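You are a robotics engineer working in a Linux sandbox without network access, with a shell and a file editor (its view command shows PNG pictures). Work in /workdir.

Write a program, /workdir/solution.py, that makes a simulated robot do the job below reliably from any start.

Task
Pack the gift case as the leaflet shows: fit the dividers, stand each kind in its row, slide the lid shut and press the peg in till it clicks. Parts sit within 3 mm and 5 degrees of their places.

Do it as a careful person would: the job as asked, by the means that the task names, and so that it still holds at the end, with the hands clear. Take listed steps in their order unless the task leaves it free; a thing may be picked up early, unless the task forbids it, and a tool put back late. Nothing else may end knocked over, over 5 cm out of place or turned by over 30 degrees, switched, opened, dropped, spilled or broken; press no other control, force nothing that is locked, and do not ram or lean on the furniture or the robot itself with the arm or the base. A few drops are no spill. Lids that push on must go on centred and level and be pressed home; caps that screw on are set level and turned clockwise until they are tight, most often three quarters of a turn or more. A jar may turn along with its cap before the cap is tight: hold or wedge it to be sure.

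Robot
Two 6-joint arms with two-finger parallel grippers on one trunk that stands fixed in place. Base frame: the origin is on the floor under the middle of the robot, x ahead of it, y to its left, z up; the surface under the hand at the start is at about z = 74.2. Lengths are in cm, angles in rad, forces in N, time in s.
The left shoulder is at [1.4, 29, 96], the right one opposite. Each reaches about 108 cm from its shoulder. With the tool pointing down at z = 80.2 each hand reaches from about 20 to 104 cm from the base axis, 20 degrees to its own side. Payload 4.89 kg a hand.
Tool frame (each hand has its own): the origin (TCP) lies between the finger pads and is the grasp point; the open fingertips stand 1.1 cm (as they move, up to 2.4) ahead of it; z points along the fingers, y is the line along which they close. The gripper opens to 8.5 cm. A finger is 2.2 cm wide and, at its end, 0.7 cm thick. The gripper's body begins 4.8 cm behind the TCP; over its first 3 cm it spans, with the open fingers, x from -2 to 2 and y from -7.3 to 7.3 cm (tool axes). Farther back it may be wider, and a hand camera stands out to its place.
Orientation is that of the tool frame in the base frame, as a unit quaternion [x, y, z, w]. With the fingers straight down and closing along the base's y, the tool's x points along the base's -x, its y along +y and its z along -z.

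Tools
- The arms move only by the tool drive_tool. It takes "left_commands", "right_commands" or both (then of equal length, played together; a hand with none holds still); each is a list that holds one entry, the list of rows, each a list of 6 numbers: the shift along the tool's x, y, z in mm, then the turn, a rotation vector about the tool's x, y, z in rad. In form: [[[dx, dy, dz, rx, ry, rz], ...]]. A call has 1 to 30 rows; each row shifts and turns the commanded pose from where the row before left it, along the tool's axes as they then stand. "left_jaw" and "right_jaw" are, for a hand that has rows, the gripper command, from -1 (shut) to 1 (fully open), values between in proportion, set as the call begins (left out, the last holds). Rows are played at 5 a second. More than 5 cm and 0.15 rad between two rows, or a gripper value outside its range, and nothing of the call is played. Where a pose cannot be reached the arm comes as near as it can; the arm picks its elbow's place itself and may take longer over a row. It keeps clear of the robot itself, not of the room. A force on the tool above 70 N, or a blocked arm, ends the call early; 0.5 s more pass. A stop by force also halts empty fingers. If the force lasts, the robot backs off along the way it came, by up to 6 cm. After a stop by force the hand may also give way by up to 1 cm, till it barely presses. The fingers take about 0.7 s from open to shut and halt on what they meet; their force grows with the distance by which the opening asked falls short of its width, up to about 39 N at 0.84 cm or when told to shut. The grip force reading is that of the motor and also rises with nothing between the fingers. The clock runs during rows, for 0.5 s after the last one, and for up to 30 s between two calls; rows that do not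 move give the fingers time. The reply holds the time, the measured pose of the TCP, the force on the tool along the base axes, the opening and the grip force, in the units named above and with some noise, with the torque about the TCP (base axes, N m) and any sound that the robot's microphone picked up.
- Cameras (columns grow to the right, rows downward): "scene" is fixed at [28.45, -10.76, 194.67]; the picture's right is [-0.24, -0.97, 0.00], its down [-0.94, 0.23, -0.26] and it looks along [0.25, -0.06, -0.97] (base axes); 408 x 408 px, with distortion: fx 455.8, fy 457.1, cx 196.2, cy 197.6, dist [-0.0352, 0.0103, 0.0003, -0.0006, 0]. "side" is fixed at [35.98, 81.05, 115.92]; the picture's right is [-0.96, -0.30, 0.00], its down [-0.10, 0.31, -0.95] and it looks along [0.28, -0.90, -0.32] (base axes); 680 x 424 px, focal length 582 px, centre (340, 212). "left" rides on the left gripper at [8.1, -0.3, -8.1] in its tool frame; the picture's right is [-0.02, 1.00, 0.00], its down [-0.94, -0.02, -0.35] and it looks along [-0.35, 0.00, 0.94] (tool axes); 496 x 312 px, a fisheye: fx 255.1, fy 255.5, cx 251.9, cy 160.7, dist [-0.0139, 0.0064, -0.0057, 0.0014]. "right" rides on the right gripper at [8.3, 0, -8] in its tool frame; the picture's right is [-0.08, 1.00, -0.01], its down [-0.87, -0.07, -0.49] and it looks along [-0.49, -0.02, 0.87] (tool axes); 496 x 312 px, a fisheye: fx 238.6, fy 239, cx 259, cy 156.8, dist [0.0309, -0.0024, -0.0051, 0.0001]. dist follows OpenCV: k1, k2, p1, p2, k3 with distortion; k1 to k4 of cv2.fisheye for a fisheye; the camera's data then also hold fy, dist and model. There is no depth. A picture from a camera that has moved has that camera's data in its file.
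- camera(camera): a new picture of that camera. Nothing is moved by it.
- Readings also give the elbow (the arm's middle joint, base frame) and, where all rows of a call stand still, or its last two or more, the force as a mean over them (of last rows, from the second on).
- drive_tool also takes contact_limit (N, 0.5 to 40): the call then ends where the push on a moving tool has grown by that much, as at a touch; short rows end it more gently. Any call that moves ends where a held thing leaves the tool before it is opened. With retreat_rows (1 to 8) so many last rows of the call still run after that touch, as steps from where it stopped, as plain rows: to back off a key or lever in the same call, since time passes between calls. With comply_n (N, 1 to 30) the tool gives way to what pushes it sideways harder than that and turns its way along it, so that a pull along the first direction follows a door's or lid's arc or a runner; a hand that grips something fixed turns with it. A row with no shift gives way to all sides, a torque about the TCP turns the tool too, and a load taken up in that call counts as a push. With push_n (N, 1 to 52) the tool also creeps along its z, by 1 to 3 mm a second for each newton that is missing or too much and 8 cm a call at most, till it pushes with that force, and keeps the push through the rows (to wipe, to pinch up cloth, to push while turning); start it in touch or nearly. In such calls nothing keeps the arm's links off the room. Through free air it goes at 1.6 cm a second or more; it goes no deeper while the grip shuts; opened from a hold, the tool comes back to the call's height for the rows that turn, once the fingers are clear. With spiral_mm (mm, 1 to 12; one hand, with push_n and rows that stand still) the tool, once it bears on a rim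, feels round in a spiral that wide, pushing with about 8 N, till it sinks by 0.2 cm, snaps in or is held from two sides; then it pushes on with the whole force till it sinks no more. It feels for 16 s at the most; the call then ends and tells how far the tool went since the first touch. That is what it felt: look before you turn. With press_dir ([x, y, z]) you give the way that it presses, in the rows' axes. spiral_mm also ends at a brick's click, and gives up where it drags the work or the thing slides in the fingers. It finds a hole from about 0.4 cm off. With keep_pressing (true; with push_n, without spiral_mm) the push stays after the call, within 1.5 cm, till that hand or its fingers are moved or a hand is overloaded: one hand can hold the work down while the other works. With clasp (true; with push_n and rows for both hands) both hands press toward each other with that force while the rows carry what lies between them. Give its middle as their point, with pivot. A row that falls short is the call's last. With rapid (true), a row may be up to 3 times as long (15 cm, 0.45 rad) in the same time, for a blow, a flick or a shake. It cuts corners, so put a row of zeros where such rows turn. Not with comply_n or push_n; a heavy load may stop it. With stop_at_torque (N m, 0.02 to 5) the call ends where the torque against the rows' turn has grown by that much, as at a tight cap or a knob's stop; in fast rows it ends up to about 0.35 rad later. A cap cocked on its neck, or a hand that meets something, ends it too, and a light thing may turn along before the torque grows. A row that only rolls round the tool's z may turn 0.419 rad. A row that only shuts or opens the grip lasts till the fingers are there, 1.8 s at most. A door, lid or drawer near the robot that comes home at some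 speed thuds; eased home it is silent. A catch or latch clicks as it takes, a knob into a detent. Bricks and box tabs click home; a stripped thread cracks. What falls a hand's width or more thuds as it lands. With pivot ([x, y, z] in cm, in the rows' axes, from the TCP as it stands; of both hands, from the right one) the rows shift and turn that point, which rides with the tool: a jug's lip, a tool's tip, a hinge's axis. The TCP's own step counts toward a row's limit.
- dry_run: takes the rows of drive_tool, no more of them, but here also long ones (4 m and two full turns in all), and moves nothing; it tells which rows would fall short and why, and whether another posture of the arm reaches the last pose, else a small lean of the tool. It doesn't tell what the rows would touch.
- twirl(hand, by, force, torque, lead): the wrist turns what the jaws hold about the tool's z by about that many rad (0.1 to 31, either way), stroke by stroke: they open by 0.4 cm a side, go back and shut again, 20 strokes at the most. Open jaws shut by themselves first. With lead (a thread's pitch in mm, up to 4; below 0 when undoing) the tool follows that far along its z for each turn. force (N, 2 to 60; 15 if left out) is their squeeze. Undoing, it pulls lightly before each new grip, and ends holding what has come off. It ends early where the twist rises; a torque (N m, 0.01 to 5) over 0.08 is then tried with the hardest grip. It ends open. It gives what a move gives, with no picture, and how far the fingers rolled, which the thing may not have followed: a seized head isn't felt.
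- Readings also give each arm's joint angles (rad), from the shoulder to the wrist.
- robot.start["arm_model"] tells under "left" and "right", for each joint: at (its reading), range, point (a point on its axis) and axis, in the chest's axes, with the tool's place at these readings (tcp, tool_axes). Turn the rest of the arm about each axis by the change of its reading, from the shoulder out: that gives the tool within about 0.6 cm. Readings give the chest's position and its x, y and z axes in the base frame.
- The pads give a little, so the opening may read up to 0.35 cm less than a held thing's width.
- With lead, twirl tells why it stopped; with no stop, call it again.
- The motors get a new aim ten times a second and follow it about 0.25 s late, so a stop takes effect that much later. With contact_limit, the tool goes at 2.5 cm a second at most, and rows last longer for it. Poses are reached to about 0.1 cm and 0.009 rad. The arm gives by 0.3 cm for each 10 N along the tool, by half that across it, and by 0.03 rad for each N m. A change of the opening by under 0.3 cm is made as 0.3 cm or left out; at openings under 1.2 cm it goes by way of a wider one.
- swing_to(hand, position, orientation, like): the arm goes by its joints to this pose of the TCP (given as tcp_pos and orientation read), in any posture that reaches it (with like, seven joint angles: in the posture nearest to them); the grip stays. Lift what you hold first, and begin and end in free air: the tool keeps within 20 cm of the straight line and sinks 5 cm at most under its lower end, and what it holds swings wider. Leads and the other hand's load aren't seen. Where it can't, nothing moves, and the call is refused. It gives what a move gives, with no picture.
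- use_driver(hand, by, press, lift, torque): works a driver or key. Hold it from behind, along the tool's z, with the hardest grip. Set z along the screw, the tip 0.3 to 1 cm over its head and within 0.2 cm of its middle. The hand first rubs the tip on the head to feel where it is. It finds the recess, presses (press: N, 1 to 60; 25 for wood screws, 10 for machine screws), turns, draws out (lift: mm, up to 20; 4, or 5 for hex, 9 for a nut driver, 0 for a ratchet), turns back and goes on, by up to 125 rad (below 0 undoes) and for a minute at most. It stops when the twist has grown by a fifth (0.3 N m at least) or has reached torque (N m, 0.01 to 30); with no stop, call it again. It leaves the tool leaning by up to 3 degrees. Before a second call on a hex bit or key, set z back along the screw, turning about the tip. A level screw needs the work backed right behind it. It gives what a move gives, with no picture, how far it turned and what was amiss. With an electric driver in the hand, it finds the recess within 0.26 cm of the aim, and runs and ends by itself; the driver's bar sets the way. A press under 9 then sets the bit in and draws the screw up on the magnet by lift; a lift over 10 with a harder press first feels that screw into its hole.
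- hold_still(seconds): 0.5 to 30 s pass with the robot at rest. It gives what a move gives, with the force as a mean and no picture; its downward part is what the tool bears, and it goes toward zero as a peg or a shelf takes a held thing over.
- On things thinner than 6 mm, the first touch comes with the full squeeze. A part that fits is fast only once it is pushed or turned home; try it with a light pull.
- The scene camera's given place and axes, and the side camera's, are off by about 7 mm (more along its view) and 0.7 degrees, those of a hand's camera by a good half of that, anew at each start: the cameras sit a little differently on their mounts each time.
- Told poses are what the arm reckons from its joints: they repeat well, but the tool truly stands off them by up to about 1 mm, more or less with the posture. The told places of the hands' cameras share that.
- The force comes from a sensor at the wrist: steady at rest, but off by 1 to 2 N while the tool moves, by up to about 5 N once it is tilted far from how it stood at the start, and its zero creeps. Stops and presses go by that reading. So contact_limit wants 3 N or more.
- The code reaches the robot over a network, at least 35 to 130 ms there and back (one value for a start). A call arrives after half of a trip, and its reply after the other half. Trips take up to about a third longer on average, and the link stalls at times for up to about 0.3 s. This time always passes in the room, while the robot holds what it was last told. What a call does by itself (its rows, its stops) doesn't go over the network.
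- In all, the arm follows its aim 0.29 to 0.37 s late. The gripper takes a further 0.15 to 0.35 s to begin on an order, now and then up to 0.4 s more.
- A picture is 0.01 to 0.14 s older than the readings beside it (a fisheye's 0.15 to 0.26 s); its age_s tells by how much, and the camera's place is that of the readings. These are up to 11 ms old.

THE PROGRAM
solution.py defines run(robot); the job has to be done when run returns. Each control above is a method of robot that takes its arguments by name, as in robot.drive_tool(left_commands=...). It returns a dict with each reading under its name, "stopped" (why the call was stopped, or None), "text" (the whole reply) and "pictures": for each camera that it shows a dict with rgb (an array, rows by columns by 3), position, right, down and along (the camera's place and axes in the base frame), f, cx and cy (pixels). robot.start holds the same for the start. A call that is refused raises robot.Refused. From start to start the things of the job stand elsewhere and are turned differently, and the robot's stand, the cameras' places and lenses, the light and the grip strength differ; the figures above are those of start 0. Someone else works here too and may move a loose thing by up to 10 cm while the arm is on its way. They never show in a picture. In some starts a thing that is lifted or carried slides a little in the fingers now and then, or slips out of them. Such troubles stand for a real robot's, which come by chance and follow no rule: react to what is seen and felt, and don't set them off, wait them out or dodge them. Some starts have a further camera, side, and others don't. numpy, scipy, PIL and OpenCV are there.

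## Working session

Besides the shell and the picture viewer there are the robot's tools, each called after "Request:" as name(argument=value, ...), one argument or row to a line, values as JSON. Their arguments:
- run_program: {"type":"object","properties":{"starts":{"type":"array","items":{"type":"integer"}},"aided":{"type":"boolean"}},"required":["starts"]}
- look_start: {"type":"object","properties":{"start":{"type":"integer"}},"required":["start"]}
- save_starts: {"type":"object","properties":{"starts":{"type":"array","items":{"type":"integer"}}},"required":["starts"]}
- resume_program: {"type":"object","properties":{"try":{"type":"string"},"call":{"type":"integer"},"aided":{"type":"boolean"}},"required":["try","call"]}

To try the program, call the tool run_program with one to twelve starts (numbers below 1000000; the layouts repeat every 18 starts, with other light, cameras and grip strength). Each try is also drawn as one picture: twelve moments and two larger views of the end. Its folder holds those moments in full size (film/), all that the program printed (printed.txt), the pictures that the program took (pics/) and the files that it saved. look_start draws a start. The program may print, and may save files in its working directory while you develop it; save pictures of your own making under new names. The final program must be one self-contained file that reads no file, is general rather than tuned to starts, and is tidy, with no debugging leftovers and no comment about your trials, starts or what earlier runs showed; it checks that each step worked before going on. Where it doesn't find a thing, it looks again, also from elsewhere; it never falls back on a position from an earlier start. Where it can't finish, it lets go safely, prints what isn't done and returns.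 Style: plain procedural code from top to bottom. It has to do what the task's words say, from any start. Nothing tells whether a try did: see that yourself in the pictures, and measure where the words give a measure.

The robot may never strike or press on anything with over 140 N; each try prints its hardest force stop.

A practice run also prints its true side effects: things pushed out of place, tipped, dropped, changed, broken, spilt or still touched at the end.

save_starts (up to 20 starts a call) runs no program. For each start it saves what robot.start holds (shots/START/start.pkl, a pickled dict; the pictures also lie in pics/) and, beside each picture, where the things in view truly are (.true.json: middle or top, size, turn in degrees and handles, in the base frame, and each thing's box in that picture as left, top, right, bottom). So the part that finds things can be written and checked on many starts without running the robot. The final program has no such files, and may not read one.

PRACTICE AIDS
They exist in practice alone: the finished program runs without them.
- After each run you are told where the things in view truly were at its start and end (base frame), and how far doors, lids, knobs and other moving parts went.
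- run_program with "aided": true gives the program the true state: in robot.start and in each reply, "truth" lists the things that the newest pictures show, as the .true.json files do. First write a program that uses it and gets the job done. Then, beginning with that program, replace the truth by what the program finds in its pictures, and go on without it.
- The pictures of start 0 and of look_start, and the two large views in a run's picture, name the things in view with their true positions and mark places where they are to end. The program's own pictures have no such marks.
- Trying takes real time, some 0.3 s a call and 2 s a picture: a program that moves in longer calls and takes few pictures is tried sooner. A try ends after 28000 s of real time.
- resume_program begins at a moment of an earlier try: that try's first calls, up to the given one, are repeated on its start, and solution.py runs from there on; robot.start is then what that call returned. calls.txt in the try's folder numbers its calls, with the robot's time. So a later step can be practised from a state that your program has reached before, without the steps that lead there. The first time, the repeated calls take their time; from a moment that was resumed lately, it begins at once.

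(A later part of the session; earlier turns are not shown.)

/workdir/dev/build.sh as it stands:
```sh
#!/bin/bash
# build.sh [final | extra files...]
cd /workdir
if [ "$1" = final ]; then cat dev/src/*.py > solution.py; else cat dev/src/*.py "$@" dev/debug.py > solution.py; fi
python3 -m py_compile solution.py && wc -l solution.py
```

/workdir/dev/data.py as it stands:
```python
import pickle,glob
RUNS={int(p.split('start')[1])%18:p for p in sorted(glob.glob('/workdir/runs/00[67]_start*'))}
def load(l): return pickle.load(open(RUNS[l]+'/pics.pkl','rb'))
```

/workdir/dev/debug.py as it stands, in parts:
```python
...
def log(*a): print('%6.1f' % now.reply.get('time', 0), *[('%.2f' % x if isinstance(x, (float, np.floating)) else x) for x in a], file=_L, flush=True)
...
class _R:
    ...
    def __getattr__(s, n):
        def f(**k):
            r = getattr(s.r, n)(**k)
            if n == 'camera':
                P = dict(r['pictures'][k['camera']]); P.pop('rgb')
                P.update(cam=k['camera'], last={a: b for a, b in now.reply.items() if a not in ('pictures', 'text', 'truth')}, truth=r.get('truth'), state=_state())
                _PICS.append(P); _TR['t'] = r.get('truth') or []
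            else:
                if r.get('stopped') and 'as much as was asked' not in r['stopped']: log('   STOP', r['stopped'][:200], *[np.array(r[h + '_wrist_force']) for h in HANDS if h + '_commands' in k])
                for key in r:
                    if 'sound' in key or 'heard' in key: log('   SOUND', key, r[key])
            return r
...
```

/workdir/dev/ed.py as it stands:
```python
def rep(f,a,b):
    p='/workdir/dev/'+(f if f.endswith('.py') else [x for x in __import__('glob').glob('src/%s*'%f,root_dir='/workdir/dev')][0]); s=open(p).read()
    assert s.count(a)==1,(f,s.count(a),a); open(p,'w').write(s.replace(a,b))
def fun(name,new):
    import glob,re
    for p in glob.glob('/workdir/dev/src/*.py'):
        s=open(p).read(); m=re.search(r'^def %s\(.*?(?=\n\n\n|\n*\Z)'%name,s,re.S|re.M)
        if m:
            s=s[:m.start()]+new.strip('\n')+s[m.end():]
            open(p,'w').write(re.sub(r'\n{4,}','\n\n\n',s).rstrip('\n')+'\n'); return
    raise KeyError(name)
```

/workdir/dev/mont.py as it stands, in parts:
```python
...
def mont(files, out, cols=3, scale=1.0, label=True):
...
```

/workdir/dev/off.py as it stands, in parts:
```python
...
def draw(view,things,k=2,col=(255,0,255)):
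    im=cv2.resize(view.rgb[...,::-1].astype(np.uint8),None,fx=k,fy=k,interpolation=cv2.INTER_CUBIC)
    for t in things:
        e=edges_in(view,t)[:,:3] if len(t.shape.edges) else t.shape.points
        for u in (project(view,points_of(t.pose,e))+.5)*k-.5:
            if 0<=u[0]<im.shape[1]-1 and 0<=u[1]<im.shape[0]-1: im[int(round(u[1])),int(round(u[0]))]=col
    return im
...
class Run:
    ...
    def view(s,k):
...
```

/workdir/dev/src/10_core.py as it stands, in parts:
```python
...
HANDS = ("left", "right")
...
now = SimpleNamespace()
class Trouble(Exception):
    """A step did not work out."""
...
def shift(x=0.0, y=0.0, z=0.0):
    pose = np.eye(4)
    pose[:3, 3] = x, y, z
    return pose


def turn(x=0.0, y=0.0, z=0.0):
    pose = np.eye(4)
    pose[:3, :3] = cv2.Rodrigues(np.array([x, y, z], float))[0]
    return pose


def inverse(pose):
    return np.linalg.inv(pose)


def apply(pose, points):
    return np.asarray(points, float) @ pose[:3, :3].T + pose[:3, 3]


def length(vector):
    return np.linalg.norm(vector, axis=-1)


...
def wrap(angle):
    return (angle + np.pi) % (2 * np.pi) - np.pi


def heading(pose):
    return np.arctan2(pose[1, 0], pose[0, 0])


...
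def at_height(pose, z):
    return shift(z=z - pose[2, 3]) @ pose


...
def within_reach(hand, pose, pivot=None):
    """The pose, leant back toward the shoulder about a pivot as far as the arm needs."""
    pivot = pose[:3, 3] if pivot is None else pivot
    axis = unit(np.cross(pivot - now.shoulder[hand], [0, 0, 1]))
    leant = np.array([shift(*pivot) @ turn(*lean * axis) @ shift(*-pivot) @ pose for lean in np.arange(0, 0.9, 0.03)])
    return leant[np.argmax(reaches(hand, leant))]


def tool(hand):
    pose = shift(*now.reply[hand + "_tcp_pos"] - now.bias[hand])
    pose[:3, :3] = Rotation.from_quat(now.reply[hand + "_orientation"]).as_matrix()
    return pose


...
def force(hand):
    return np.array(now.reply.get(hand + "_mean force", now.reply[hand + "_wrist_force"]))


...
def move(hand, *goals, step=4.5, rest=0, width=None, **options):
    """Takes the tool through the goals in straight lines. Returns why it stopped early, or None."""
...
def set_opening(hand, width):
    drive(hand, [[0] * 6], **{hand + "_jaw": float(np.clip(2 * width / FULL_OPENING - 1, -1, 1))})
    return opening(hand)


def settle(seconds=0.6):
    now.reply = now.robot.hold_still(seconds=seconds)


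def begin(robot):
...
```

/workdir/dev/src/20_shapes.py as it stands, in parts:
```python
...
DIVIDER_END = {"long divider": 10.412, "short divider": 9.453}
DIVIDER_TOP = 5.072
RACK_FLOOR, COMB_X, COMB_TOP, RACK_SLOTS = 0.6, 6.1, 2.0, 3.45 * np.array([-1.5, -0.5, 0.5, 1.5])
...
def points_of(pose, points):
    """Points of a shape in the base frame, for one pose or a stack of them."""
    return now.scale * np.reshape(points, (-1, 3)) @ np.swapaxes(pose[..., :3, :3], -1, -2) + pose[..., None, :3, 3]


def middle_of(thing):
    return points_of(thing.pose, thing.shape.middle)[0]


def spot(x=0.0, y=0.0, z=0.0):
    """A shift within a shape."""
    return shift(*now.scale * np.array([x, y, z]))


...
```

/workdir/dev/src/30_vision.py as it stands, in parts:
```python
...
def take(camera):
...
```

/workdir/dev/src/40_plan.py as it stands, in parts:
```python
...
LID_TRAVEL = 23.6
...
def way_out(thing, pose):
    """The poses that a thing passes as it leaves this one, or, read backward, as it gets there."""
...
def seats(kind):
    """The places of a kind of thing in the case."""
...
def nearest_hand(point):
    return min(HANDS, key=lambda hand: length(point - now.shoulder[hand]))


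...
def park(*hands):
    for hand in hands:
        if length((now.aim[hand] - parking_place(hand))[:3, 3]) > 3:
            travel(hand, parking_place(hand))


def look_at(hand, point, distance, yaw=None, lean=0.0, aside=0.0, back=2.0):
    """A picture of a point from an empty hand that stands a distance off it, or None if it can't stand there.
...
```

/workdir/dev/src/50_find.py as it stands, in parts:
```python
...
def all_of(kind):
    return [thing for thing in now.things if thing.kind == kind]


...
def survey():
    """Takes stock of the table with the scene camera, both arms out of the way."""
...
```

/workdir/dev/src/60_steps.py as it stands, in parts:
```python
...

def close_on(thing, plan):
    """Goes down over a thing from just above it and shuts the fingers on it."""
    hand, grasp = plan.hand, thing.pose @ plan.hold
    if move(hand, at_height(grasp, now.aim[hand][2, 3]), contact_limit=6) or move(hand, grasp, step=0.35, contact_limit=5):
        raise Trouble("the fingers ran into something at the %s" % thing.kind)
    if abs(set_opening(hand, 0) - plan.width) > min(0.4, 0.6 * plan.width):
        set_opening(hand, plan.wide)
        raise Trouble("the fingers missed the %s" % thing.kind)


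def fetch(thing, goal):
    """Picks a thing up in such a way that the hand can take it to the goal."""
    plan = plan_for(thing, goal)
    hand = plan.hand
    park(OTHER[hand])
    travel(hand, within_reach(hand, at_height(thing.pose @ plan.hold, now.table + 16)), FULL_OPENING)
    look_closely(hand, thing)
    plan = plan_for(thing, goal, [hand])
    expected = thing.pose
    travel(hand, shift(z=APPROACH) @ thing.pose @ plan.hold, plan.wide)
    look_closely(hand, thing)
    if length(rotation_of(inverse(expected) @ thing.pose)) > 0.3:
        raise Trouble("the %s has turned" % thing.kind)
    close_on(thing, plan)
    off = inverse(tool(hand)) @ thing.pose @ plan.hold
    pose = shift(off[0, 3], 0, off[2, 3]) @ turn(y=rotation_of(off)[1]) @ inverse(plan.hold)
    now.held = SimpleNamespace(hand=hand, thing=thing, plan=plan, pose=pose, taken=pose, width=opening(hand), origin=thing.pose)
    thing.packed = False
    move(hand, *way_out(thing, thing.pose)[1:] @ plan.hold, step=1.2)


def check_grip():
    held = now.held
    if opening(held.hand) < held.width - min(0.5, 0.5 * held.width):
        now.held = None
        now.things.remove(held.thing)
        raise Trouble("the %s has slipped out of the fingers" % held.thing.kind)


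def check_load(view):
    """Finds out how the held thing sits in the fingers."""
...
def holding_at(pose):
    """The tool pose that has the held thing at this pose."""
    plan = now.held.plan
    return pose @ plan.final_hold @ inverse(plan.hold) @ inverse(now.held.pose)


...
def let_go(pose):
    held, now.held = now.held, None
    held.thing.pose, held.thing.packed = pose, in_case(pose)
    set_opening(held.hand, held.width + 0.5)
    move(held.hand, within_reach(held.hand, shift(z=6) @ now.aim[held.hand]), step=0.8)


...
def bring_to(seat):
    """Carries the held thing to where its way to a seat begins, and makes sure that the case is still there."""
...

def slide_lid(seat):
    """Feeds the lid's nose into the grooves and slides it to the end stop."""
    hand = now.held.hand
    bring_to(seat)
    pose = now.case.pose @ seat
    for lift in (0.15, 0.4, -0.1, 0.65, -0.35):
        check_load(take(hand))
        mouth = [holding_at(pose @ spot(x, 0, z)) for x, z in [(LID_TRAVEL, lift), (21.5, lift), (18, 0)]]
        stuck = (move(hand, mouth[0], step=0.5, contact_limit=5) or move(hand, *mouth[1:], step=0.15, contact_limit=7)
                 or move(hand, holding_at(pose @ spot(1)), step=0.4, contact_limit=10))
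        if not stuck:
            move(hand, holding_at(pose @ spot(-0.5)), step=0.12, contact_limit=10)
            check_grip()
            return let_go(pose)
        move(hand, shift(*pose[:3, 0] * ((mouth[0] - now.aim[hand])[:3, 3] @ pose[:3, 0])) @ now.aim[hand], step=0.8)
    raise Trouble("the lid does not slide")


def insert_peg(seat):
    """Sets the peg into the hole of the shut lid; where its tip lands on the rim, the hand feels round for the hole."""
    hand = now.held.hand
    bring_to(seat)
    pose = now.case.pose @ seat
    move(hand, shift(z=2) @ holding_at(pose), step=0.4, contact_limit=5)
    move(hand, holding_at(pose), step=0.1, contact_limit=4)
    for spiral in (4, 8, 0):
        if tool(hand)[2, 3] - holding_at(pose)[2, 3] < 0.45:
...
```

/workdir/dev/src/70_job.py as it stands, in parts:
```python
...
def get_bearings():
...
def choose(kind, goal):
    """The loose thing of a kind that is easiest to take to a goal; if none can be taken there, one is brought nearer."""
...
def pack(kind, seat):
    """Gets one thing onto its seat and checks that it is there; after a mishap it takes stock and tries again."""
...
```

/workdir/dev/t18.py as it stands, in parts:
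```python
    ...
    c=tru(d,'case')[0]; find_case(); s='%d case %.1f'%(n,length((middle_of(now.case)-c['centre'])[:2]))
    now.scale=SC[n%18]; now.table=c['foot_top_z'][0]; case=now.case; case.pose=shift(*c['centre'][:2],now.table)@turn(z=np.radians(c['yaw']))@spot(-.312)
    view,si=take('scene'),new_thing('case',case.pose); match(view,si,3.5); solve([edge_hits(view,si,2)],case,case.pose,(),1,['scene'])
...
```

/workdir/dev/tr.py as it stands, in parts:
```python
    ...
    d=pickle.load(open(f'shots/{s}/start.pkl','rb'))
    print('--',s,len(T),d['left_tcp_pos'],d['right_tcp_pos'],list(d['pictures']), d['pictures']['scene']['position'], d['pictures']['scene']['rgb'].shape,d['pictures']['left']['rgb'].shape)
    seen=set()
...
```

```bash
cd /workdir && python3 - <<'E'
import sys; sys.path.insert(0,'dev')
from ed import *
fun('slide_lid','''
def slide_lid(seat):
    """Feeds the lid's nose into the grooves and slides it to the end stop; where it catches, it tries a little aside."""
    hand = now.held.hand
    bring_to(seat)
    pose = now.case.pose @ seat
    outward = pose[:3, 0]
    for aside, lift in [(0, 0), (-0.18, 0), (0.18, 0), (0, 0.25), (0, -0.25), (-0.36, 0), (0.36, 0), (0, 0.5), (0, -0.5)]:
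        check_load(take(hand))
        mouth = holding_at(pose @ spot(LID_TRAVEL, aside, lift + 0.12))
        if move(hand, mouth, step=0.5, rest=3, contact_limit=5):
            break
        idle = force(hand)
        # The push has to stay light, or the whole case would slide along.
        for x, z, step in [(21.5, lift + 0.12, 0.15), (18, lift / 2, 0.15), (9, 0, 0.4), (1, 0, 0.4)]:
            stopped = move(hand, holding_at(pose @ spot(x, aside, z)), step=step, contact_limit=5.5)
            if stopped or (force(hand) - idle) @ outward > 5:
                break
        else:
            move(hand, holding_at(pose @ spot(-0.6, aside)), step=0.12, contact_limit=6)
            check_grip()
            return let_go(pose)
        check_grip()
        move(hand, shift(*outward * ((mouth - now.aim[hand])[:3, 3] @ outward)) @ now.aim[hand], step=0.8)
    raise Trouble("the lid does not slide")
''')
fun('close_on','''
def close_on(thing, plan):
    """Goes down over a thing from just above it and shuts the fingers on it."""
    hand, grasp = plan.hand, thing.pose @ plan.hold
    if (move(hand, at_height(grasp, now.aim[hand][2, 3]), contact_limit=6)
            or move(hand, grasp, step=0.35, contact_limit=5)):
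        if length((tool(hand) - grasp)[:3, 3]) > 0.3:
            raise Trouble("the fingers ran into something at the %s" % thing.kind)
    if abs(set_opening(hand, 0) - plan.width) > min(0.4, 0.6 * plan.width):
        set_opening(hand, plan.wide)
        raise Trouble("the fingers missed the %s" % thing.kind)
''')
rep('60','''    move(hand, *way_out(thing, thing.pose)[1:] @ plan.hold, step=1.2)
''','''    if move(hand, *way_out(thing, thing.pose)[1:] @ plan.hold, step=1.2):
        settle()
    check_grip()
''')
rep('debug.py','''                if r.get('stopped') and 'as much as was asked' not in r['stopped']: log('   STOP', r['stopped'][:200], *[np.array(r[h + '_wrist_force']) for h in HANDS if h + '_commands' in k])''','''                if r.get('stopped'): log('   touch' if 'as much as was asked' in r['stopped'] else '   STOP ' + r['stopped'][:90], *[np.array(r[h + q]) for h in HANDS if h + '_commands' in k for q in ('_wrist_force', '_tcp_pos')])''')
E
cat > dev/x4.py <<'E'
def true_divs(): return [u for u in _TR['t'] if 'divider' in u['name']]
def run(robot):
    begin(robot); get_bearings(); rg=np.random.default_rng(int(abs(robot.start['left_tcp_pos'][0])*1000))
    steps=[(k,s) for k in DIVIDER_END for s in seats(k)]; n=int(rg.integers(4))
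    for k,s in steps[:n]: pack(k,s)
    kind,seat=steps[n]; goal=now.case.pose@seat; t=choose(kind,goal); rack=all_of('rack')[0]
    for trial in range(5):
        fetch(t,goal); hand=now.held.hand; h=rg.uniform(0,4)
        move(hand,shift(*rg.normal(0,.08)*t.pose[:2,1],h)@now.aim[hand]); now.held=None
        move(hand,shift(z=2)@now.aim[hand],step=.4,width=2.5); move(hand,within_reach(hand,shift(z=6)@now.aim[hand])); take(hand)
        known=[middle_of(o) for o in now.things if o.kind in DIVIDER_END and o is not t]
        u=max(true_divs(),key=lambda u:min(length(c-u['centre']) for c in known))
        log('DROP',n,kind,h+3.3,apply(inverse(rack.pose),middle_of(t))/now.scale,'->',apply(inverse(rack.pose),u['centre'])/now.scale,u['tilt'],u['yaw']-np.degrees(heading(rack.pose)),np.array(u['foot_top_z'])-now.table)
        if u['foot_top_z'][0]-now.table>1.2 or u['tilt']>6:
            top=points_of(rack.pose,[0,0,RACK_FLOOR+DIVIDER_TOP])[0]; hand=nearest_hand(top); out=top-now.shoulder[hand]
            yaw=wrap(2*(heading(rack.pose)-np.arctan2(out[1],out[0]))+np.pi)/2; k0=len(_PICS)
            for d,b,a in [(11,-1,0),(14,-9,0),(14,7,0),(14,-1,9),(14,-1,-9)]: look_at(hand,top,d,yaw,back=b,aside=a)
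            park(*HANDS); take('scene'); log('PICS',k0,len(_PICS)-1,now.things.index(t))
        if u['tilt']>6: break
        t.pose=shift(*u['centre'][:2],u['foot_top_z'][0])@turn(z=np.radians(u['yaw']))
E
dev/build.sh dev/x4.py
```

```text
1680 solution.py
```

Request:
run_program(
  starts=[18,19,21,22,24,25,28,32],
  aided=true,
)

```text
start 18: the program ran to its end; ended at 245 s after 158 calls; force stops 0; side effects: none; picture: runs/017_start18/film.png
truly, at the start (base frame, cm): pine gift case middle [68.7, -19.2, 80.1], turned -174.0 degrees; long divider middle [72.9, 13.4, 77.5], turned 59.0 degrees; short divider middle [79.1, 9.7, 77.5], turned 59.0 degrees; long divider middle [76.0, 11.6, 77.5], turned 59.0 degrees; short divider middle [82.2, 7.8, 77.5], turned 59.0 degrees; small oil bottle middle [56.7, -40.6, 78.7], turned -120.0 degrees; small oil bottle middle [54.6, 10.3, 78.7], turned -176.0 degrees; small oil bottle middle [49.4, -60.1, 78.7], turned -92.0 degrees; small honey jar middle [47.7, -25.6, 78.4], turned 116.0 degrees; small honey jar middle [62.3, -1.0, 78.4], turned -65.0 degrees; small honey jar middle [49.3, 2.5, 78.4], turned -4.0 degrees; round paprika tin middle [62.3, 11.6, 78.4], turned -122.0 degrees; round paprika tin middle [48.4, -8.0, 78.4], turned 81.0 degrees; round paprika tin middle [56.5, 24.1, 78.4], turned -169.0 degrees; sliding lid middle [73.6, -56.2, 75.7], turned 161.0 degrees; red locking peg middle [64.1, -38.5, 75.2], turned -110.0 degrees
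truly, at the end (base frame, cm): pine gift case middle [68.7, -19.2, 80.1], turned -174.0 degrees; long divider middle [70.2, 15.1, 75.6], turned 59.0 degrees; short divider middle [79.1, 9.7, 77.5], turned 59.0 degrees; long divider middle [76.0, 11.6, 77.5], turned 59.0 degrees; short divider middle [82.2, 7.8, 77.5], turned 59.0 degrees; small oil bottle middle [56.7, -40.6, 78.7], turned -120.0 degrees; small oil bottle middle [54.6, 10.3, 78.7], turned -176.0 degrees; small oil bottle middle [49.4, -60.1, 78.7], turned -92.0 degrees; small honey jar middle [47.7, -25.6, 78.4], turned 116.0 degrees; small honey jar middle [62.3, -1.0, 78.4], turned -65.0 degrees; small honey jar middle [49.3, 2.5, 78.4], turned -4.0 degrees; round paprika tin middle [62.3, 11.6, 78.4], turned -122.0 degrees; round paprika tin middle [48.4, -8.0, 78.4], turned 81.0 degrees; round paprika tin middle [56.5, 24.1, 78.4], turned -169.0 degrees; sliding lid middle [73.6, -56.2, 75.7], turned 161.0 degrees; red locking peg middle [64.1, -38.5, 75.2], turned -110.0 degrees

start 19: the program ran to its end; ended at 328 s after 200 calls; force stops 0; side effects: none; picture: runs/017_start19/film.png
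truly, at the start (base frame, cm): pine gift case middle [67.5, 7.0, 80.1], turned -90.0 degrees; long divider middle [67.2, 31.4, 77.6], turned 92.0 degrees; short divider middle [74.1, 31.5, 77.6], turned 92.0 degrees; long divider middle [70.7, 31.4, 77.6], turned 92.0 degrees; short divider middle [77.6, 31.6, 77.6], turned 92.0 degrees; small oil bottle middle [45.6, 39.2, 78.7], turned -119.0 degrees; small oil bottle middle [54.0, 36.9, 78.7], turned 7.0 degrees; small oil bottle middle [50.3, -31.8, 78.7], turned 24.0 degrees; small honey jar middle [49.0, -15.6, 78.4], turned 60.0 degrees; small honey jar middle [58.5, -15.0, 78.4], turned -58.0 degrees; small honey jar middle [83.3, 37.7, 78.4], turned 37.0 degrees; round paprika tin middle [84.2, 27.0, 78.4], turned -162.0 degrees; round paprika tin middle [50.7, 4.9, 78.4], turned 23.0 degrees; round paprika tin middle [50.4, 18.4, 78.4], turned 10.0 degrees; sliding lid middle [85.0, -29.9, 75.8], turned 110.0 degrees; red locking peg middle [50.9, -23.2, 75.3], turned -137.0 degrees
truly, at the end (base frame, cm): pine gift case middle [67.5, 7.0, 80.1], turned -90.0 degrees; long divider middle [64.2, 7.3, 77.8], turned 90.0 degrees; short divider middle [74.3, 31.5, 77.6], turned 91.0 degrees; long divider middle [72.4, 31.5, 78.2], turned 91.0 degrees; short divider middle [77.6, 31.6, 77.6], turned 91.0 degrees; small oil bottle middle [45.6, 39.2, 78.7], turned -119.0 degrees; small oil bottle middle [54.0, 36.9, 78.7], turned 7.0 degrees; small oil bottle middle [50.3, -31.8, 78.7], turned 24.0 degrees; small honey jar middle [49.0, -15.6, 78.4], turned 60.0 degrees; small honey jar middle [58.5, -15.0, 78.4], turned -58.0 degrees; small honey jar middle [83.3, 37.7, 78.4], turned 37.0 degrees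; round paprika tin middle [84.2, 27.0, 78.4], turned -162.0 degrees; round paprika tin middle [50.7, 4.9, 78.4], turned 23.0 degrees; round paprika tin middle [50.4, 18.4, 78.4], turned 10.0 degrees; sliding lid middle [85.0, -29.9, 75.8], turned 110.0 degrees; red locking peg middle [50.9, -23.2, 75.3], turned -137.0 degrees

start 21: the program ran to its end; ended at 244 s after 151 calls; force stops 0; side effects: none; picture: runs/017_start21/film.png
truly, at the start (base frame, cm): pine gift case middle [75.8, -2.4, 79.4], turned -83.0 degrees; long divider middle [75.2, 30.5, 76.8], turned 81.0 degrees; short divider middle [82.3, 29.3, 76.8], turned 81.0 degrees; long divider middle [78.8, 29.9, 76.8], turned 81.0 degrees; short divider middle [85.8, 28.8, 76.8], turned 81.0 degrees; small oil bottle middle [57.5, -13.7, 78.0], turned -158.0 degrees; small oil bottle middle [69.3, 32.7, 78.0], turned -5.0 degrees; small oil bottle middle [54.9, -0.5, 78.0], turned 0.0 degrees; small honey jar middle [53.4, 24.4, 77.7], turned -161.0 degrees; small honey jar middle [56.6, -24.3, 77.7], turned -80.0 degrees; small honey jar middle [55.0, 15.6, 77.7], turned 5.0 degrees; round paprika tin middle [52.2, 8.7, 77.7], turned 145.0 degrees; round paprika tin middle [58.4, -35.7, 77.7], turned -34.0 degrees; round paprika tin middle [55.7, 35.1, 77.7], turned -136.0 degrees; sliding lid middle [97.4, -29.3, 75.0], turned -180.0 degrees; red locking peg middle [75.4, -36.1, 74.5], turned -17.0 degrees
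truly, at the end (base frame, cm): pine gift case middle [75.8, -2.4, 79.4], turned -83.0 degrees; long divider middle [77.8, 30.0, 75.8], turned 81.0 degrees; short divider middle [82.3, 29.3, 76.8], turned 81.0 degrees; long divider middle [72.3, -2.5, 77.0], turned 97.0 degrees; short divider middle [85.8, 28.8, 76.8], turned 81.0 degrees; small oil bottle middle [57.5, -13.7, 78.0], turned -158.0 degrees; small oil bottle middle [69.3, 32.7, 78.0], turned -5.0 degrees; small oil bottle middle [54.9, -0.5, 78.0], turned 0.0 degrees; small honey jar middle [53.4, 24.4, 77.7], turned -161.0 degrees; small honey jar middle [56.6, -24.3, 77.7], turned -80.0 degrees; small honey jar middle [55.0, 15.6, 77.7], turned 5.0 degrees; round paprika tin middle [52.2, 8.7, 77.7], turned 145.0 degrees; round paprika tin middle [58.4, -35.7, 77.7], turned -34.0 degrees; round paprika tin middle [55.7, 35.1, 77.7], turned -136.0 degrees; sliding lid middle [97.4, -29.3, 75.0], turned -180.0 degrees; red locking peg middle [75.4, -36.1, 74.5], turned -17.0 degrees

start 22: the program ran to its end; ended at 299 s after 181 calls; force stops 0; side effects: none; picture: runs/017_start22/film.png
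truly, at the start (base frame, cm): pine gift case middle [73.2, 9.8, 79.5], turned -86.0 degrees; long divider middle [74.5, 38.7, 77.2], turned 133.0 degrees; short divider middle [79.2, 43.1, 77.2], turned 133.0 degrees; long divider middle [76.9, 40.9, 77.2], turned 133.0 degrees; short divider middle [81.6, 45.4, 77.2], turned 133.0 degrees; small oil bottle middle [55.3, 2.7, 78.2], turned 83.0 degrees; small oil bottle middle [50.7, 24.3, 78.2], turned -67.0 degrees; small oil bottle middle [66.8, -13.8, 78.2], turned 171.0 degrees; small honey jar middle [49.5, 40.6, 78.0], turned 161.0 degrees; small honey jar middle [58.4, -20.6, 78.0], turned -5.0 degrees; small honey jar middle [87.5, 12.4, 78.0], turned 115.0 degrees; round paprika tin middle [53.9, 33.6, 78.0], turned 12.0 degrees; round paprika tin middle [89.5, 2.3, 78.0], turned 79.0 degrees; round paprika tin middle [55.2, -4.3, 78.0], turned 119.0 degrees; sliding lid middle [89.2, -22.9, 75.6], turned -73.0 degrees; red locking peg middle [70.6, -35.1, 75.1], turned -166.0 degrees
truly, at the end (base frame, cm): pine gift case middle [73.2, 9.8, 79.5], turned -86.0 degrees; long divider middle [70.1, 9.9, 77.4], turned 94.0 degrees; short divider middle [80.3, 44.2, 77.7], turned 133.0 degrees; long divider middle [76.3, 10.3, 77.4], turned 93.0 degrees; short divider middle [81.6, 45.4, 77.2], turned 133.0 degrees; small oil bottle middle [55.3, 2.7, 78.2], turned 83.0 degrees; small oil bottle middle [50.7, 24.3, 78.2], turned -67.0 degrees; small oil bottle middle [66.8, -13.8, 78.2], turned 171.0 degrees; small honey jar middle [49.5, 40.6, 78.0], turned 161.0 degrees; small honey jar middle [58.4, -20.6, 78.0], turned -5.0 degrees; small honey jar middle [87.5, 12.4, 78.0], turned 115.0 degrees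; round paprika tin middle [53.9, 33.6, 78.0], turned 12.0 degrees; round paprika tin middle [89.5, 2.3, 78.0], turned 79.0 degrees; round paprika tin middle [55.2, -4.3, 78.0], turned 119.0 degrees; sliding lid middle [89.2, -22.9, 75.6], turned -73.0 degrees; red locking peg middle [70.6, -35.1, 75.1], turned -166.0 degrees

start 24: the program ran to its end; ended at 251 s after 149 calls; force stops 0; side effects: none; picture: runs/017_start24/film.png
truly, at the start (base frame, cm): pine gift case middle [74.1, -5.0, 79.4], turned -97.0 degrees; long divider middle [76.6, 21.9, 77.0], turned 68.0 degrees; short divider middle [82.9, 19.4, 77.0], turned 68.0 degrees; long divider middle [79.7, 20.7, 77.0], turned 68.0 degrees; short divider middle [86.1, 18.2, 77.0], turned 68.0 degrees; small oil bottle middle [53.2, -17.1, 78.1], turned 135.0 degrees; small oil bottle middle [58.6, 23.4, 78.1], turned -142.0 degrees; small oil bottle middle [58.9, -47.4, 78.1], turned -151.0 degrees; small honey jar middle [54.2, 3.5, 77.8], turned -13.0 degrees; small honey jar middle [54.2, -9.8, 77.8], turned 13.0 degrees; small honey jar middle [57.4, -29.7, 77.8], turned 29.0 degrees; round paprika tin middle [67.1, 21.8, 77.8], turned -125.0 degrees; round paprika tin middle [62.6, 11.7, 77.8], turned 108.0 degrees; round paprika tin middle [68.1, 36.0, 77.8], turned 152.0 degrees; sliding lid middle [89.0, -34.6, 75.3], turned 178.0 degrees; red locking peg middle [71.8, -34.6, 74.8], turned -21.0 degrees
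truly, at the end (base frame, cm): pine gift case middle [74.1, -5.0, 79.4], turned -97.0 degrees; long divider middle [70.9, -4.2, 77.2], turned 83.0 degrees; short divider middle [83.0, 19.4, 77.0], turned 68.0 degrees; long divider middle [81.3, 20.0, 77.5], turned 68.0 degrees; short divider middle [86.1, 18.2, 77.0], turned 68.0 degrees; small oil bottle middle [53.2, -17.1, 78.1], turned 135.0 degrees; small oil bottle middle [58.6, 23.4, 78.1], turned -142.0 degrees; small oil bottle middle [58.9, -47.4, 78.1], turned -151.0 degrees; small honey jar middle [54.2, 3.5, 77.8], turned -13.0 degrees; small honey jar middle [54.2, -9.8, 77.8], turned 13.0 degrees; small honey jar middle [57.4, -29.7, 77.8], turned 29.0 degrees; round paprika tin middle [67.1, 21.8, 77.8], turned -125.0 degrees; round paprika tin middle [62.6, 11.7, 77.8], turned 108.0 degrees; round paprika tin middle [68.1, 36.0, 77.8], turned 152.0 degrees; sliding lid middle [89.0, -34.6, 75.3], turned 178.0 degrees; red locking peg middle [71.8, -34.6, 74.8], turned -21.0 degrees

start 25: the program ran to its end; ended at 220 s after 135 calls; force stops 0; side effects: none; picture: runs/017_start25/film.png
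truly, at the start (base frame, cm): pine gift case middle [77.0, -13.4, 79.4], turned -75.0 degrees; long divider middle [84.3, 18.1, 76.9], turned 63.0 degrees; short divider middle [90.5, 15.0, 76.9], turned 63.0 degrees; long divider middle [87.4, 16.5, 76.9], turned 63.0 degrees; short divider middle [93.6, 13.4, 76.9], turned 63.0 degrees; small oil bottle middle [70.7, 20.7, 78.1], turned -109.0 degrees; small oil bottle middle [54.5, -30.4, 78.1], turned 2.0 degrees; small oil bottle middle [57.1, -5.1, 78.1], turned -149.0 degrees; small honey jar middle [61.4, 24.7, 77.8], turned 179.0 degrees; small honey jar middle [65.0, -29.6, 77.8], turned -18.0 degrees; small honey jar middle [56.4, 5.9, 77.8], turned 172.0 degrees; round paprika tin middle [71.3, 8.6, 77.8], turned -125.0 degrees; round paprika tin middle [56.8, -51.3, 77.8], turned -111.0 degrees; round paprika tin middle [58.7, 13.5, 77.8], turned -97.0 degrees; sliding lid middle [81.9, -46.5, 75.2], turned -91.0 degrees; red locking peg middle [66.4, -40.8, 74.7], turned -103.0 degrees
truly, at the end (base frame, cm): pine gift case middle [77.0, -13.4, 79.4], turned -75.0 degrees; long divider middle [85.8, 17.3, 77.5], turned 63.0 degrees; short divider middle [90.5, 15.0, 76.9], turned 63.0 degrees; long divider middle [87.5, 16.5, 76.9], turned 63.0 degrees; short divider middle [93.6, 13.4, 76.9], turned 63.0 degrees; small oil bottle middle [70.7, 20.7, 78.1], turned -109.0 degrees; small oil bottle middle [54.5, -30.4, 78.1], turned 2.0 degrees; small oil bottle middle [57.1, -5.1, 78.1], turned -149.0 degrees; small honey jar middle [61.4, 24.7, 77.8], turned 179.0 degrees; small honey jar middle [65.0, -29.6, 77.8], turned -18.0 degrees; small honey jar middle [56.4, 5.9, 77.8], turned 172.0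 degrees; round paprika tin middle [71.3, 8.6, 77.8], turned -125.0 degrees; round paprika tin middle [56.8, -51.3, 77.8], turned -111.0 degrees; round paprika tin middle [58.7, 13.5, 77.8], turned -97.0 degrees; sliding lid middle [81.9, -46.5, 75.2], turned -91.0 degrees; red locking peg middle [66.4, -40.8, 74.7], turned -103.0 degrees

start 28: the program ran to its end; ended at 262 s after 145 calls; force stops 0; side effects: none; picture: runs/017_start28/film.png
truly, at the start (base frame, cm): pine gift case middle [67.3, -41.1, 78.7], turned -126.0 degrees; long divider middle [80.4, -14.1, 76.4], turned 39.0 degrees; short divider middle [84.5, -19.1, 76.4], turned 39.0 degrees; long divider middle [82.4, -16.6, 76.4], turned 39.0 degrees; short divider middle [86.5, -21.7, 76.4], turned 39.0 degrees; small oil bottle middle [29.6, -64.0, 77.5], turned 29.0 degrees; small oil bottle middle [92.7, -40.9, 77.5], turned 38.0 degrees; small oil bottle middle [46.3, -40.3, 77.5], turned -128.0 degrees; small honey jar middle [47.8, -53.9, 77.2], turned -154.0 degrees; small honey jar middle [101.0, -33.5, 77.2], turned 135.0 degrees; small honey jar middle [72.2, -7.4, 77.2], turned 56.0 degrees; round paprika tin middle [52.0, -31.4, 77.2], turned 105.0 degrees; round paprika tin middle [104.6, -18.6, 77.2], turned 27.0 degrees; round paprika tin middle [83.4, 7.8, 77.2], turned -135.0 degrees; sliding lid middle [62.9, -74.6, 74.8], turned 145.0 degrees; red locking peg middle [44.2, -46.7, 74.3], turned -4.0 degrees
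truly, at the end (base frame, cm): pine gift case middle [67.3, -41.1, 78.7], turned -126.0 degrees; long divider middle [80.4, -14.1, 76.4], turned 39.0 degrees; short divider middle [84.5, -19.1, 76.4], turned 39.0 degrees; long divider middle [82.4, -16.6, 76.4], turned 39.0 degrees; short divider middle [86.5, -21.7, 76.4], turned 39.0 degrees; small oil bottle middle [29.6, -64.0, 77.5], turned 29.0 degrees; small oil bottle middle [92.7, -40.9, 77.5], turned 38.0 degrees; small oil bottle middle [46.3, -40.3, 77.5], turned -128.0 degrees; small honey jar middle [47.8, -53.9, 77.2], turned -154.0 degrees; small honey jar middle [101.0, -33.5, 77.2], turned 135.0 degrees; small honey jar middle [72.2, -7.4, 77.2], turned 56.0 degrees; round paprika tin middle [52.0, -31.4, 77.2], turned 105.0 degrees; round paprika tin middle [104.6, -18.6, 77.2], turned 27.0 degrees; round paprika tin middle [83.4, 7.8, 77.2], turned -135.0 degrees; sliding lid middle [62.9, -74.6, 74.8], turned 145.0 degrees; red locking peg middle [44.2, -46.7, 74.3], turned -4.0 degrees
dividers
    raise Trouble("the rack is out of reach")
<run_path>.Trouble: the rack is out of reach

start 32: the program ran to its end; ended at 370 s after 216 calls; force stops 0; side effects: none; picture: runs/017_start32/film.png
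truly, at the start (base frame, cm): pine gift case middle [64.7, 5.8, 79.0], turned -108.0 degrees; long divider middle [72.2, 32.6, 76.5], turned 63.0 degrees; short divider middle [78.3, 29.5, 76.5], turned 63.0 degrees; long divider middle [75.2, 31.1, 76.5], turned 63.0 degrees; short divider middle [81.3, 28.0, 76.5], turned 63.0 degrees; small oil bottle middle [47.5, 3.3, 77.6], turned 173.0 degrees; small oil bottle middle [47.7, -32.0, 77.6], turned 130.0 degrees; small oil bottle middle [57.8, -15.4, 77.6], turned 35.0 degrees; small honey jar middle [60.3, 32.0, 77.4], turned -120.0 degrees; small honey jar middle [53.7, -25.5, 77.4], turned -21.0 degrees; small honey jar middle [50.7, 25.0, 77.4], turned -42.0 degrees; round paprika tin middle [61.1, 25.4, 77.4], turned 78.0 degrees; round paprika tin middle [82.1, 5.2, 77.4], turned -145.0 degrees; round paprika tin middle [49.9, 34.1, 77.4], turned -96.0 degrees; sliding lid middle [82.4, -27.2, 74.8], turned 98.0 degrees; red locking peg middle [67.9, -31.6, 74.3], turned -20.0 degrees
truly, at the end (base frame, cm): pine gift case middle [64.8, 5.8, 79.0], turned -108.0 degrees; long divider middle [72.2, 32.6, 76.5], turned 63.0 degrees; short divider middle [78.3, 29.5, 76.5], turned 63.0 degrees; long divider middle [61.8, 7.1, 76.7], turned 72.0 degrees; short divider middle [81.3, 28.0, 76.5], turned 63.0 degrees; small oil bottle middle [47.5, 3.3, 77.6], turned 173.0 degrees; small oil bottle middle [47.7, -32.0, 77.6], turned 130.0 degrees; small oil bottle middle [57.8, -15.4, 77.6], turned 35.0 degrees; small honey jar middle [60.3, 32.0, 77.4], turned -120.0 degrees; small honey jar middle [53.7, -25.5, 77.4], turned -21.0 degrees; small honey jar middle [50.7, 25.0, 77.4], turned -42.0 degrees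; round paprika tin middle [61.1, 25.4, 77.4], turned 78.0 degrees; round paprika tin middle [82.1, 5.2, 77.4], turned -145.0 degrees; round paprika tin middle [49.9, 34.1, 77.4], turned -96.0 degrees; sliding lid middle [82.4, -27.2, 74.8], turned 98.0 degrees; red locking peg middle [67.9, -31.6, 74.3], turned -20.0 degrees
an take a %s to its place" % kind)
<run_path>.Trouble: no hand can take a long divider to its place
```

```bash
cd /workdir && grep -E "DROP|PICS|TROUBLE|STOP|SOUND|Error" runs/017*/log.txt | cut -c10-170
```

```text
start18/log.txt: 164.2 DROP 0 long divider 4.20 [0.01 5.15 3.14] -> [-0.07  5.18  3.07] 0 0.29 [0.61 5.91]
start18/log.txt: 186.6 DROP 0 long divider 4.50 [-0.07  5.15  3.12] -> [0.01 5.23 3.07] 0 0.29 [0.61 5.91]
start18/log.txt: 209.1 DROP 0 long divider 6.05 [0.01 5.12 3.12] -> [0.06 8.27 1.25] 117 0.29 [-0.09  2.61]
start18/log.txt: 244.6 PICS 28 33 15
start19/log.txt: 227.8 DROP 1 long divider 6.93 [0.11 1.7  3.14] -> [-0.12  1.65  3.15] 0 -0.46 [0.58 5.68]
start19/log.txt: 251.8 DROP 1 long divider 4.46 [-0.11  1.71  3.11] -> [-0.12  1.65  3.15] 0 0.54 [0.58 5.68]
start19/log.txt: 275.4 DROP 1 long divider 6.01 [-0.12  1.72  3.11] -> [-0.12  1.65  3.15] 0 -0.46 [0.58 5.68]
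start19/log.txt: 299.1 DROP 1 long divider 4.77 [-0.11  1.71  3.11] -> [-0.06 -0.04  3.75] 45 -0.46 [1.78 5.68]
start19/log.txt: 328.0 PICS 36 41 17
start21/log.txt: 217.4 DROP 1 long divider 5.17 [-0.    5.14  3.14] -> [-0.01  2.66  2.18] 90 0.08 [2.17 2.47]
start21/log.txt: 243.7 PICS 27 32 20
start22/log.txt: 270.8 DROP 2 short divider 5.91 [-0.   -1.7   3.14] -> [ 0.01 -3.4   3.66] 45 -0.39 [1.74 5.24]
start22/log.txt: 299.1 PICS 32 37 20
start24/log.txt: 222.7 DROP 1 long divider 6.61 [0.01 1.73 3.14] -> [-0.08  0.    3.62] 45 -0.40 [1.8 5.5]
start24/log.txt: 250.9 PICS 27 32 19
start25/log.txt: 167.0 DROP 0 long divider 6.49 [0.01 5.15 3.14] -> [-0.07  5.17  3.01] 0 -0.07 [0.55 5.65]
start25/log.txt: 189.8 DROP 0 long divider 4.22 [-0.07  5.17  3.08] -> [-0.11  3.5   3.6 ] 45 -0.07 [1.75 5.55]
start25/log.txt: 219.5 PICS 25 30 17
start28/log.txt: 135.0 !! TROUBLE the rack is out of reach (pic 17)
start28/log.txt: 151.0 !! TROUBLE the rack is out of reach (pic 19)
start28/log.txt: 165.9 !! TROUBLE the rack is out of reach (pic 21)
start28/log.txt: 178.9 !! TROUBLE the rack is out of reach (pic 23)
start28/log.txt: 192.0 !! TROUBLE the rack is out of reach (pic 25)
start28/log.txt: 206.7 !! TROUBLE the rack is out of reach (pic 27)
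start28/log.txt: 221.5 !! TROUBLE the rack is out of reach (pic 29)
start28/log.txt: 234.6 !! TROUBLE the rack is out of reach (pic 31)
start28/log.txt: 249.2 !! TROUBLE the rack is out of reach (pic 33)
start28/log.txt: 262.3 !! TROUBLE the rack is out of reach (pic 35)
start32/log.txt: 190.0 !! TROUBLE no hand can take a long divider to its place (pic 23)
start32/log.txt: 209.7 !! TROUBLE no hand can take a long divider to its place (pic 26)
start32/log.txt: 229.5 !! TROUBLE no hand can take a long divider to its place (pic 29)
start32/log.txt: 248.9 !! TROUBLE no hand can take a long divider to its place (pic 32)
start32/log.txt: 268.2 !! TROUBLE no hand can take a long divider to its place (pic 35)
start32/log.txt: 289.5 !! TROUBLE no hand can take a long divider to its place (pic 38)
start32/log.txt: 309.1 !! TROUBLE no hand can take a long divider to its place (pic 41)
start32/log.txt: 329.1 !! TROUBLE no hand can take a long divider to its place (pic 44)
start32/log.txt: 350.1 !! TROUBLE no hand can take a long divider to its place (pic 47)
start32/log.txt: 369.5 !! TROUBLE no hand can take a long divider to its place (pic 50)
```

```bash
cd /workdir; grep -E "survey pic 17" runs/017_start28/log.txt | cut -c1-520;  sed -n 3,15p runs/017_start32/log.txt | grep -E "dividers|PLACED" | cut -c1-200; grep "survey pic 17" runs/017_start32/log.txt | grep -o "clut.*"; cat > dev/t22.py <<'E'
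exec(open('/workdir/dev/off.py').read())
ims=[]
for run,k in ((18,28),(19,36),(21,27),(24,27)):
    R=Run('017_start%d'%run)
    for j in (0,1,2): ims.append(draw(R.view(k+j),[],1))
mont(ims,'v/a.png',3)
E
python3 dev/t22.py
```

```text
 135.0 survey pic 17 case(67,-41|0.9) lid(63,-75|4.0) leaf(97,-50|3.1) rack(84,-18|2.4) long(87,-22|10.7) long(85,-19|10.7) long(83,-17|10.7) long(81,-14|10.7) tin(52,-31|3.2) jar(72,-8|3.2) tin(83,8|3.1) jar(48,-54|3.0) bott(30,-64|2.5) jar(101,-34|2.4) bott(46,-40|2.3) tin(104,-19|2.2) bott(93,-41|2.2) peg(42,-47|3.1) clut(42,-61|5.1) clut(72,-103|6.6) clut(71,-27|4.8) clut(76,-8|2.4) clut(82,-34|5.8) clut(94,-4|19.5) clut(95,-25|17.4) clut(83,3|4.4) clut(88,8|3.9) clut(97,-38|5.2) missing []
 138.1   dividers pic 18 l 2.89 err [-0.05 -0.05  0.02] yaw 0. s 2.78 err [-0.04 -0.02  0.02] yaw 0. l 2.77 err [-0.01 -0.1   0.02] yaw 0. s 2.20 err [ 0.01 -0.07  0.02] yaw 0.
 184.5 PLACED long divider 0.07
 190.0   dividers pic 23 s 3.28 err [-0.08 -0.02  0.02] yaw 0. l 2.83 err [-0.08 -0.02  0.02] yaw 0. s 2.83 err [-0.03 -0.07  0.02] yaw 0.
clut(53,22|2.5) clut(55,34|4.6) clut(57,28|3.4) clut(59,-32|5.1) clut(68,34|8.4) clut(69,43|6.8) clut(80,-0|4.5) clut(83,44|7.6) clut(84,25|9.5) clut(88,15|9.4) clut(110,-50|4.7) missing []
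```

View /workdir/v/a.png

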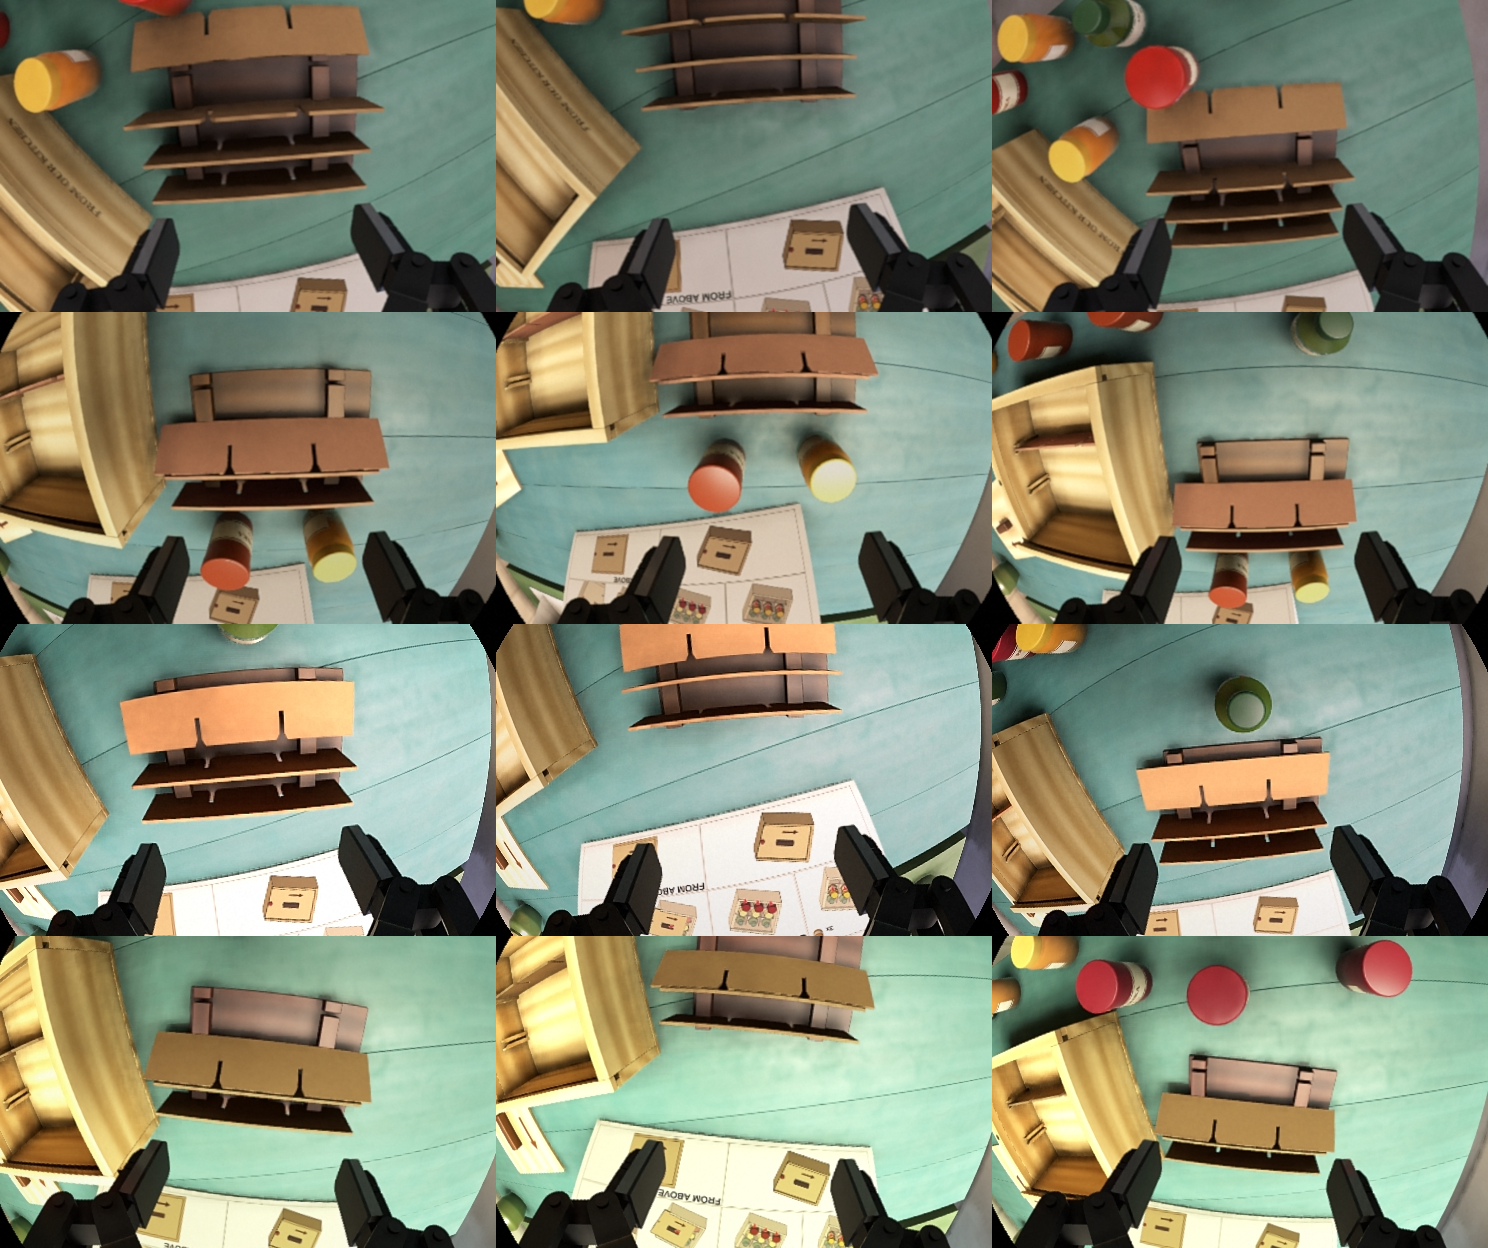

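```bash
cd /workdir && cat > dev/t22.py <<'E'
exec(open('/workdir/dev/off.py').read())
park=lambda *a:None
ims=[]
for run in (28,32):
    R=Run('017_start%d'%run); v=R.view(17); survey(); ims+=[draw(v,[],1),np.uint8(255*np.dstack([v.tints['table'],v.tints['pale'],v.tints['shade']]))]; print(now.table_colour)
mont(ims,'v/a.png',4)
E
python3 dev/t22.py
```

```text
[  0.56   0.05 129.38 141.49]
[  0.84   0.04 147.63 166.29]
```

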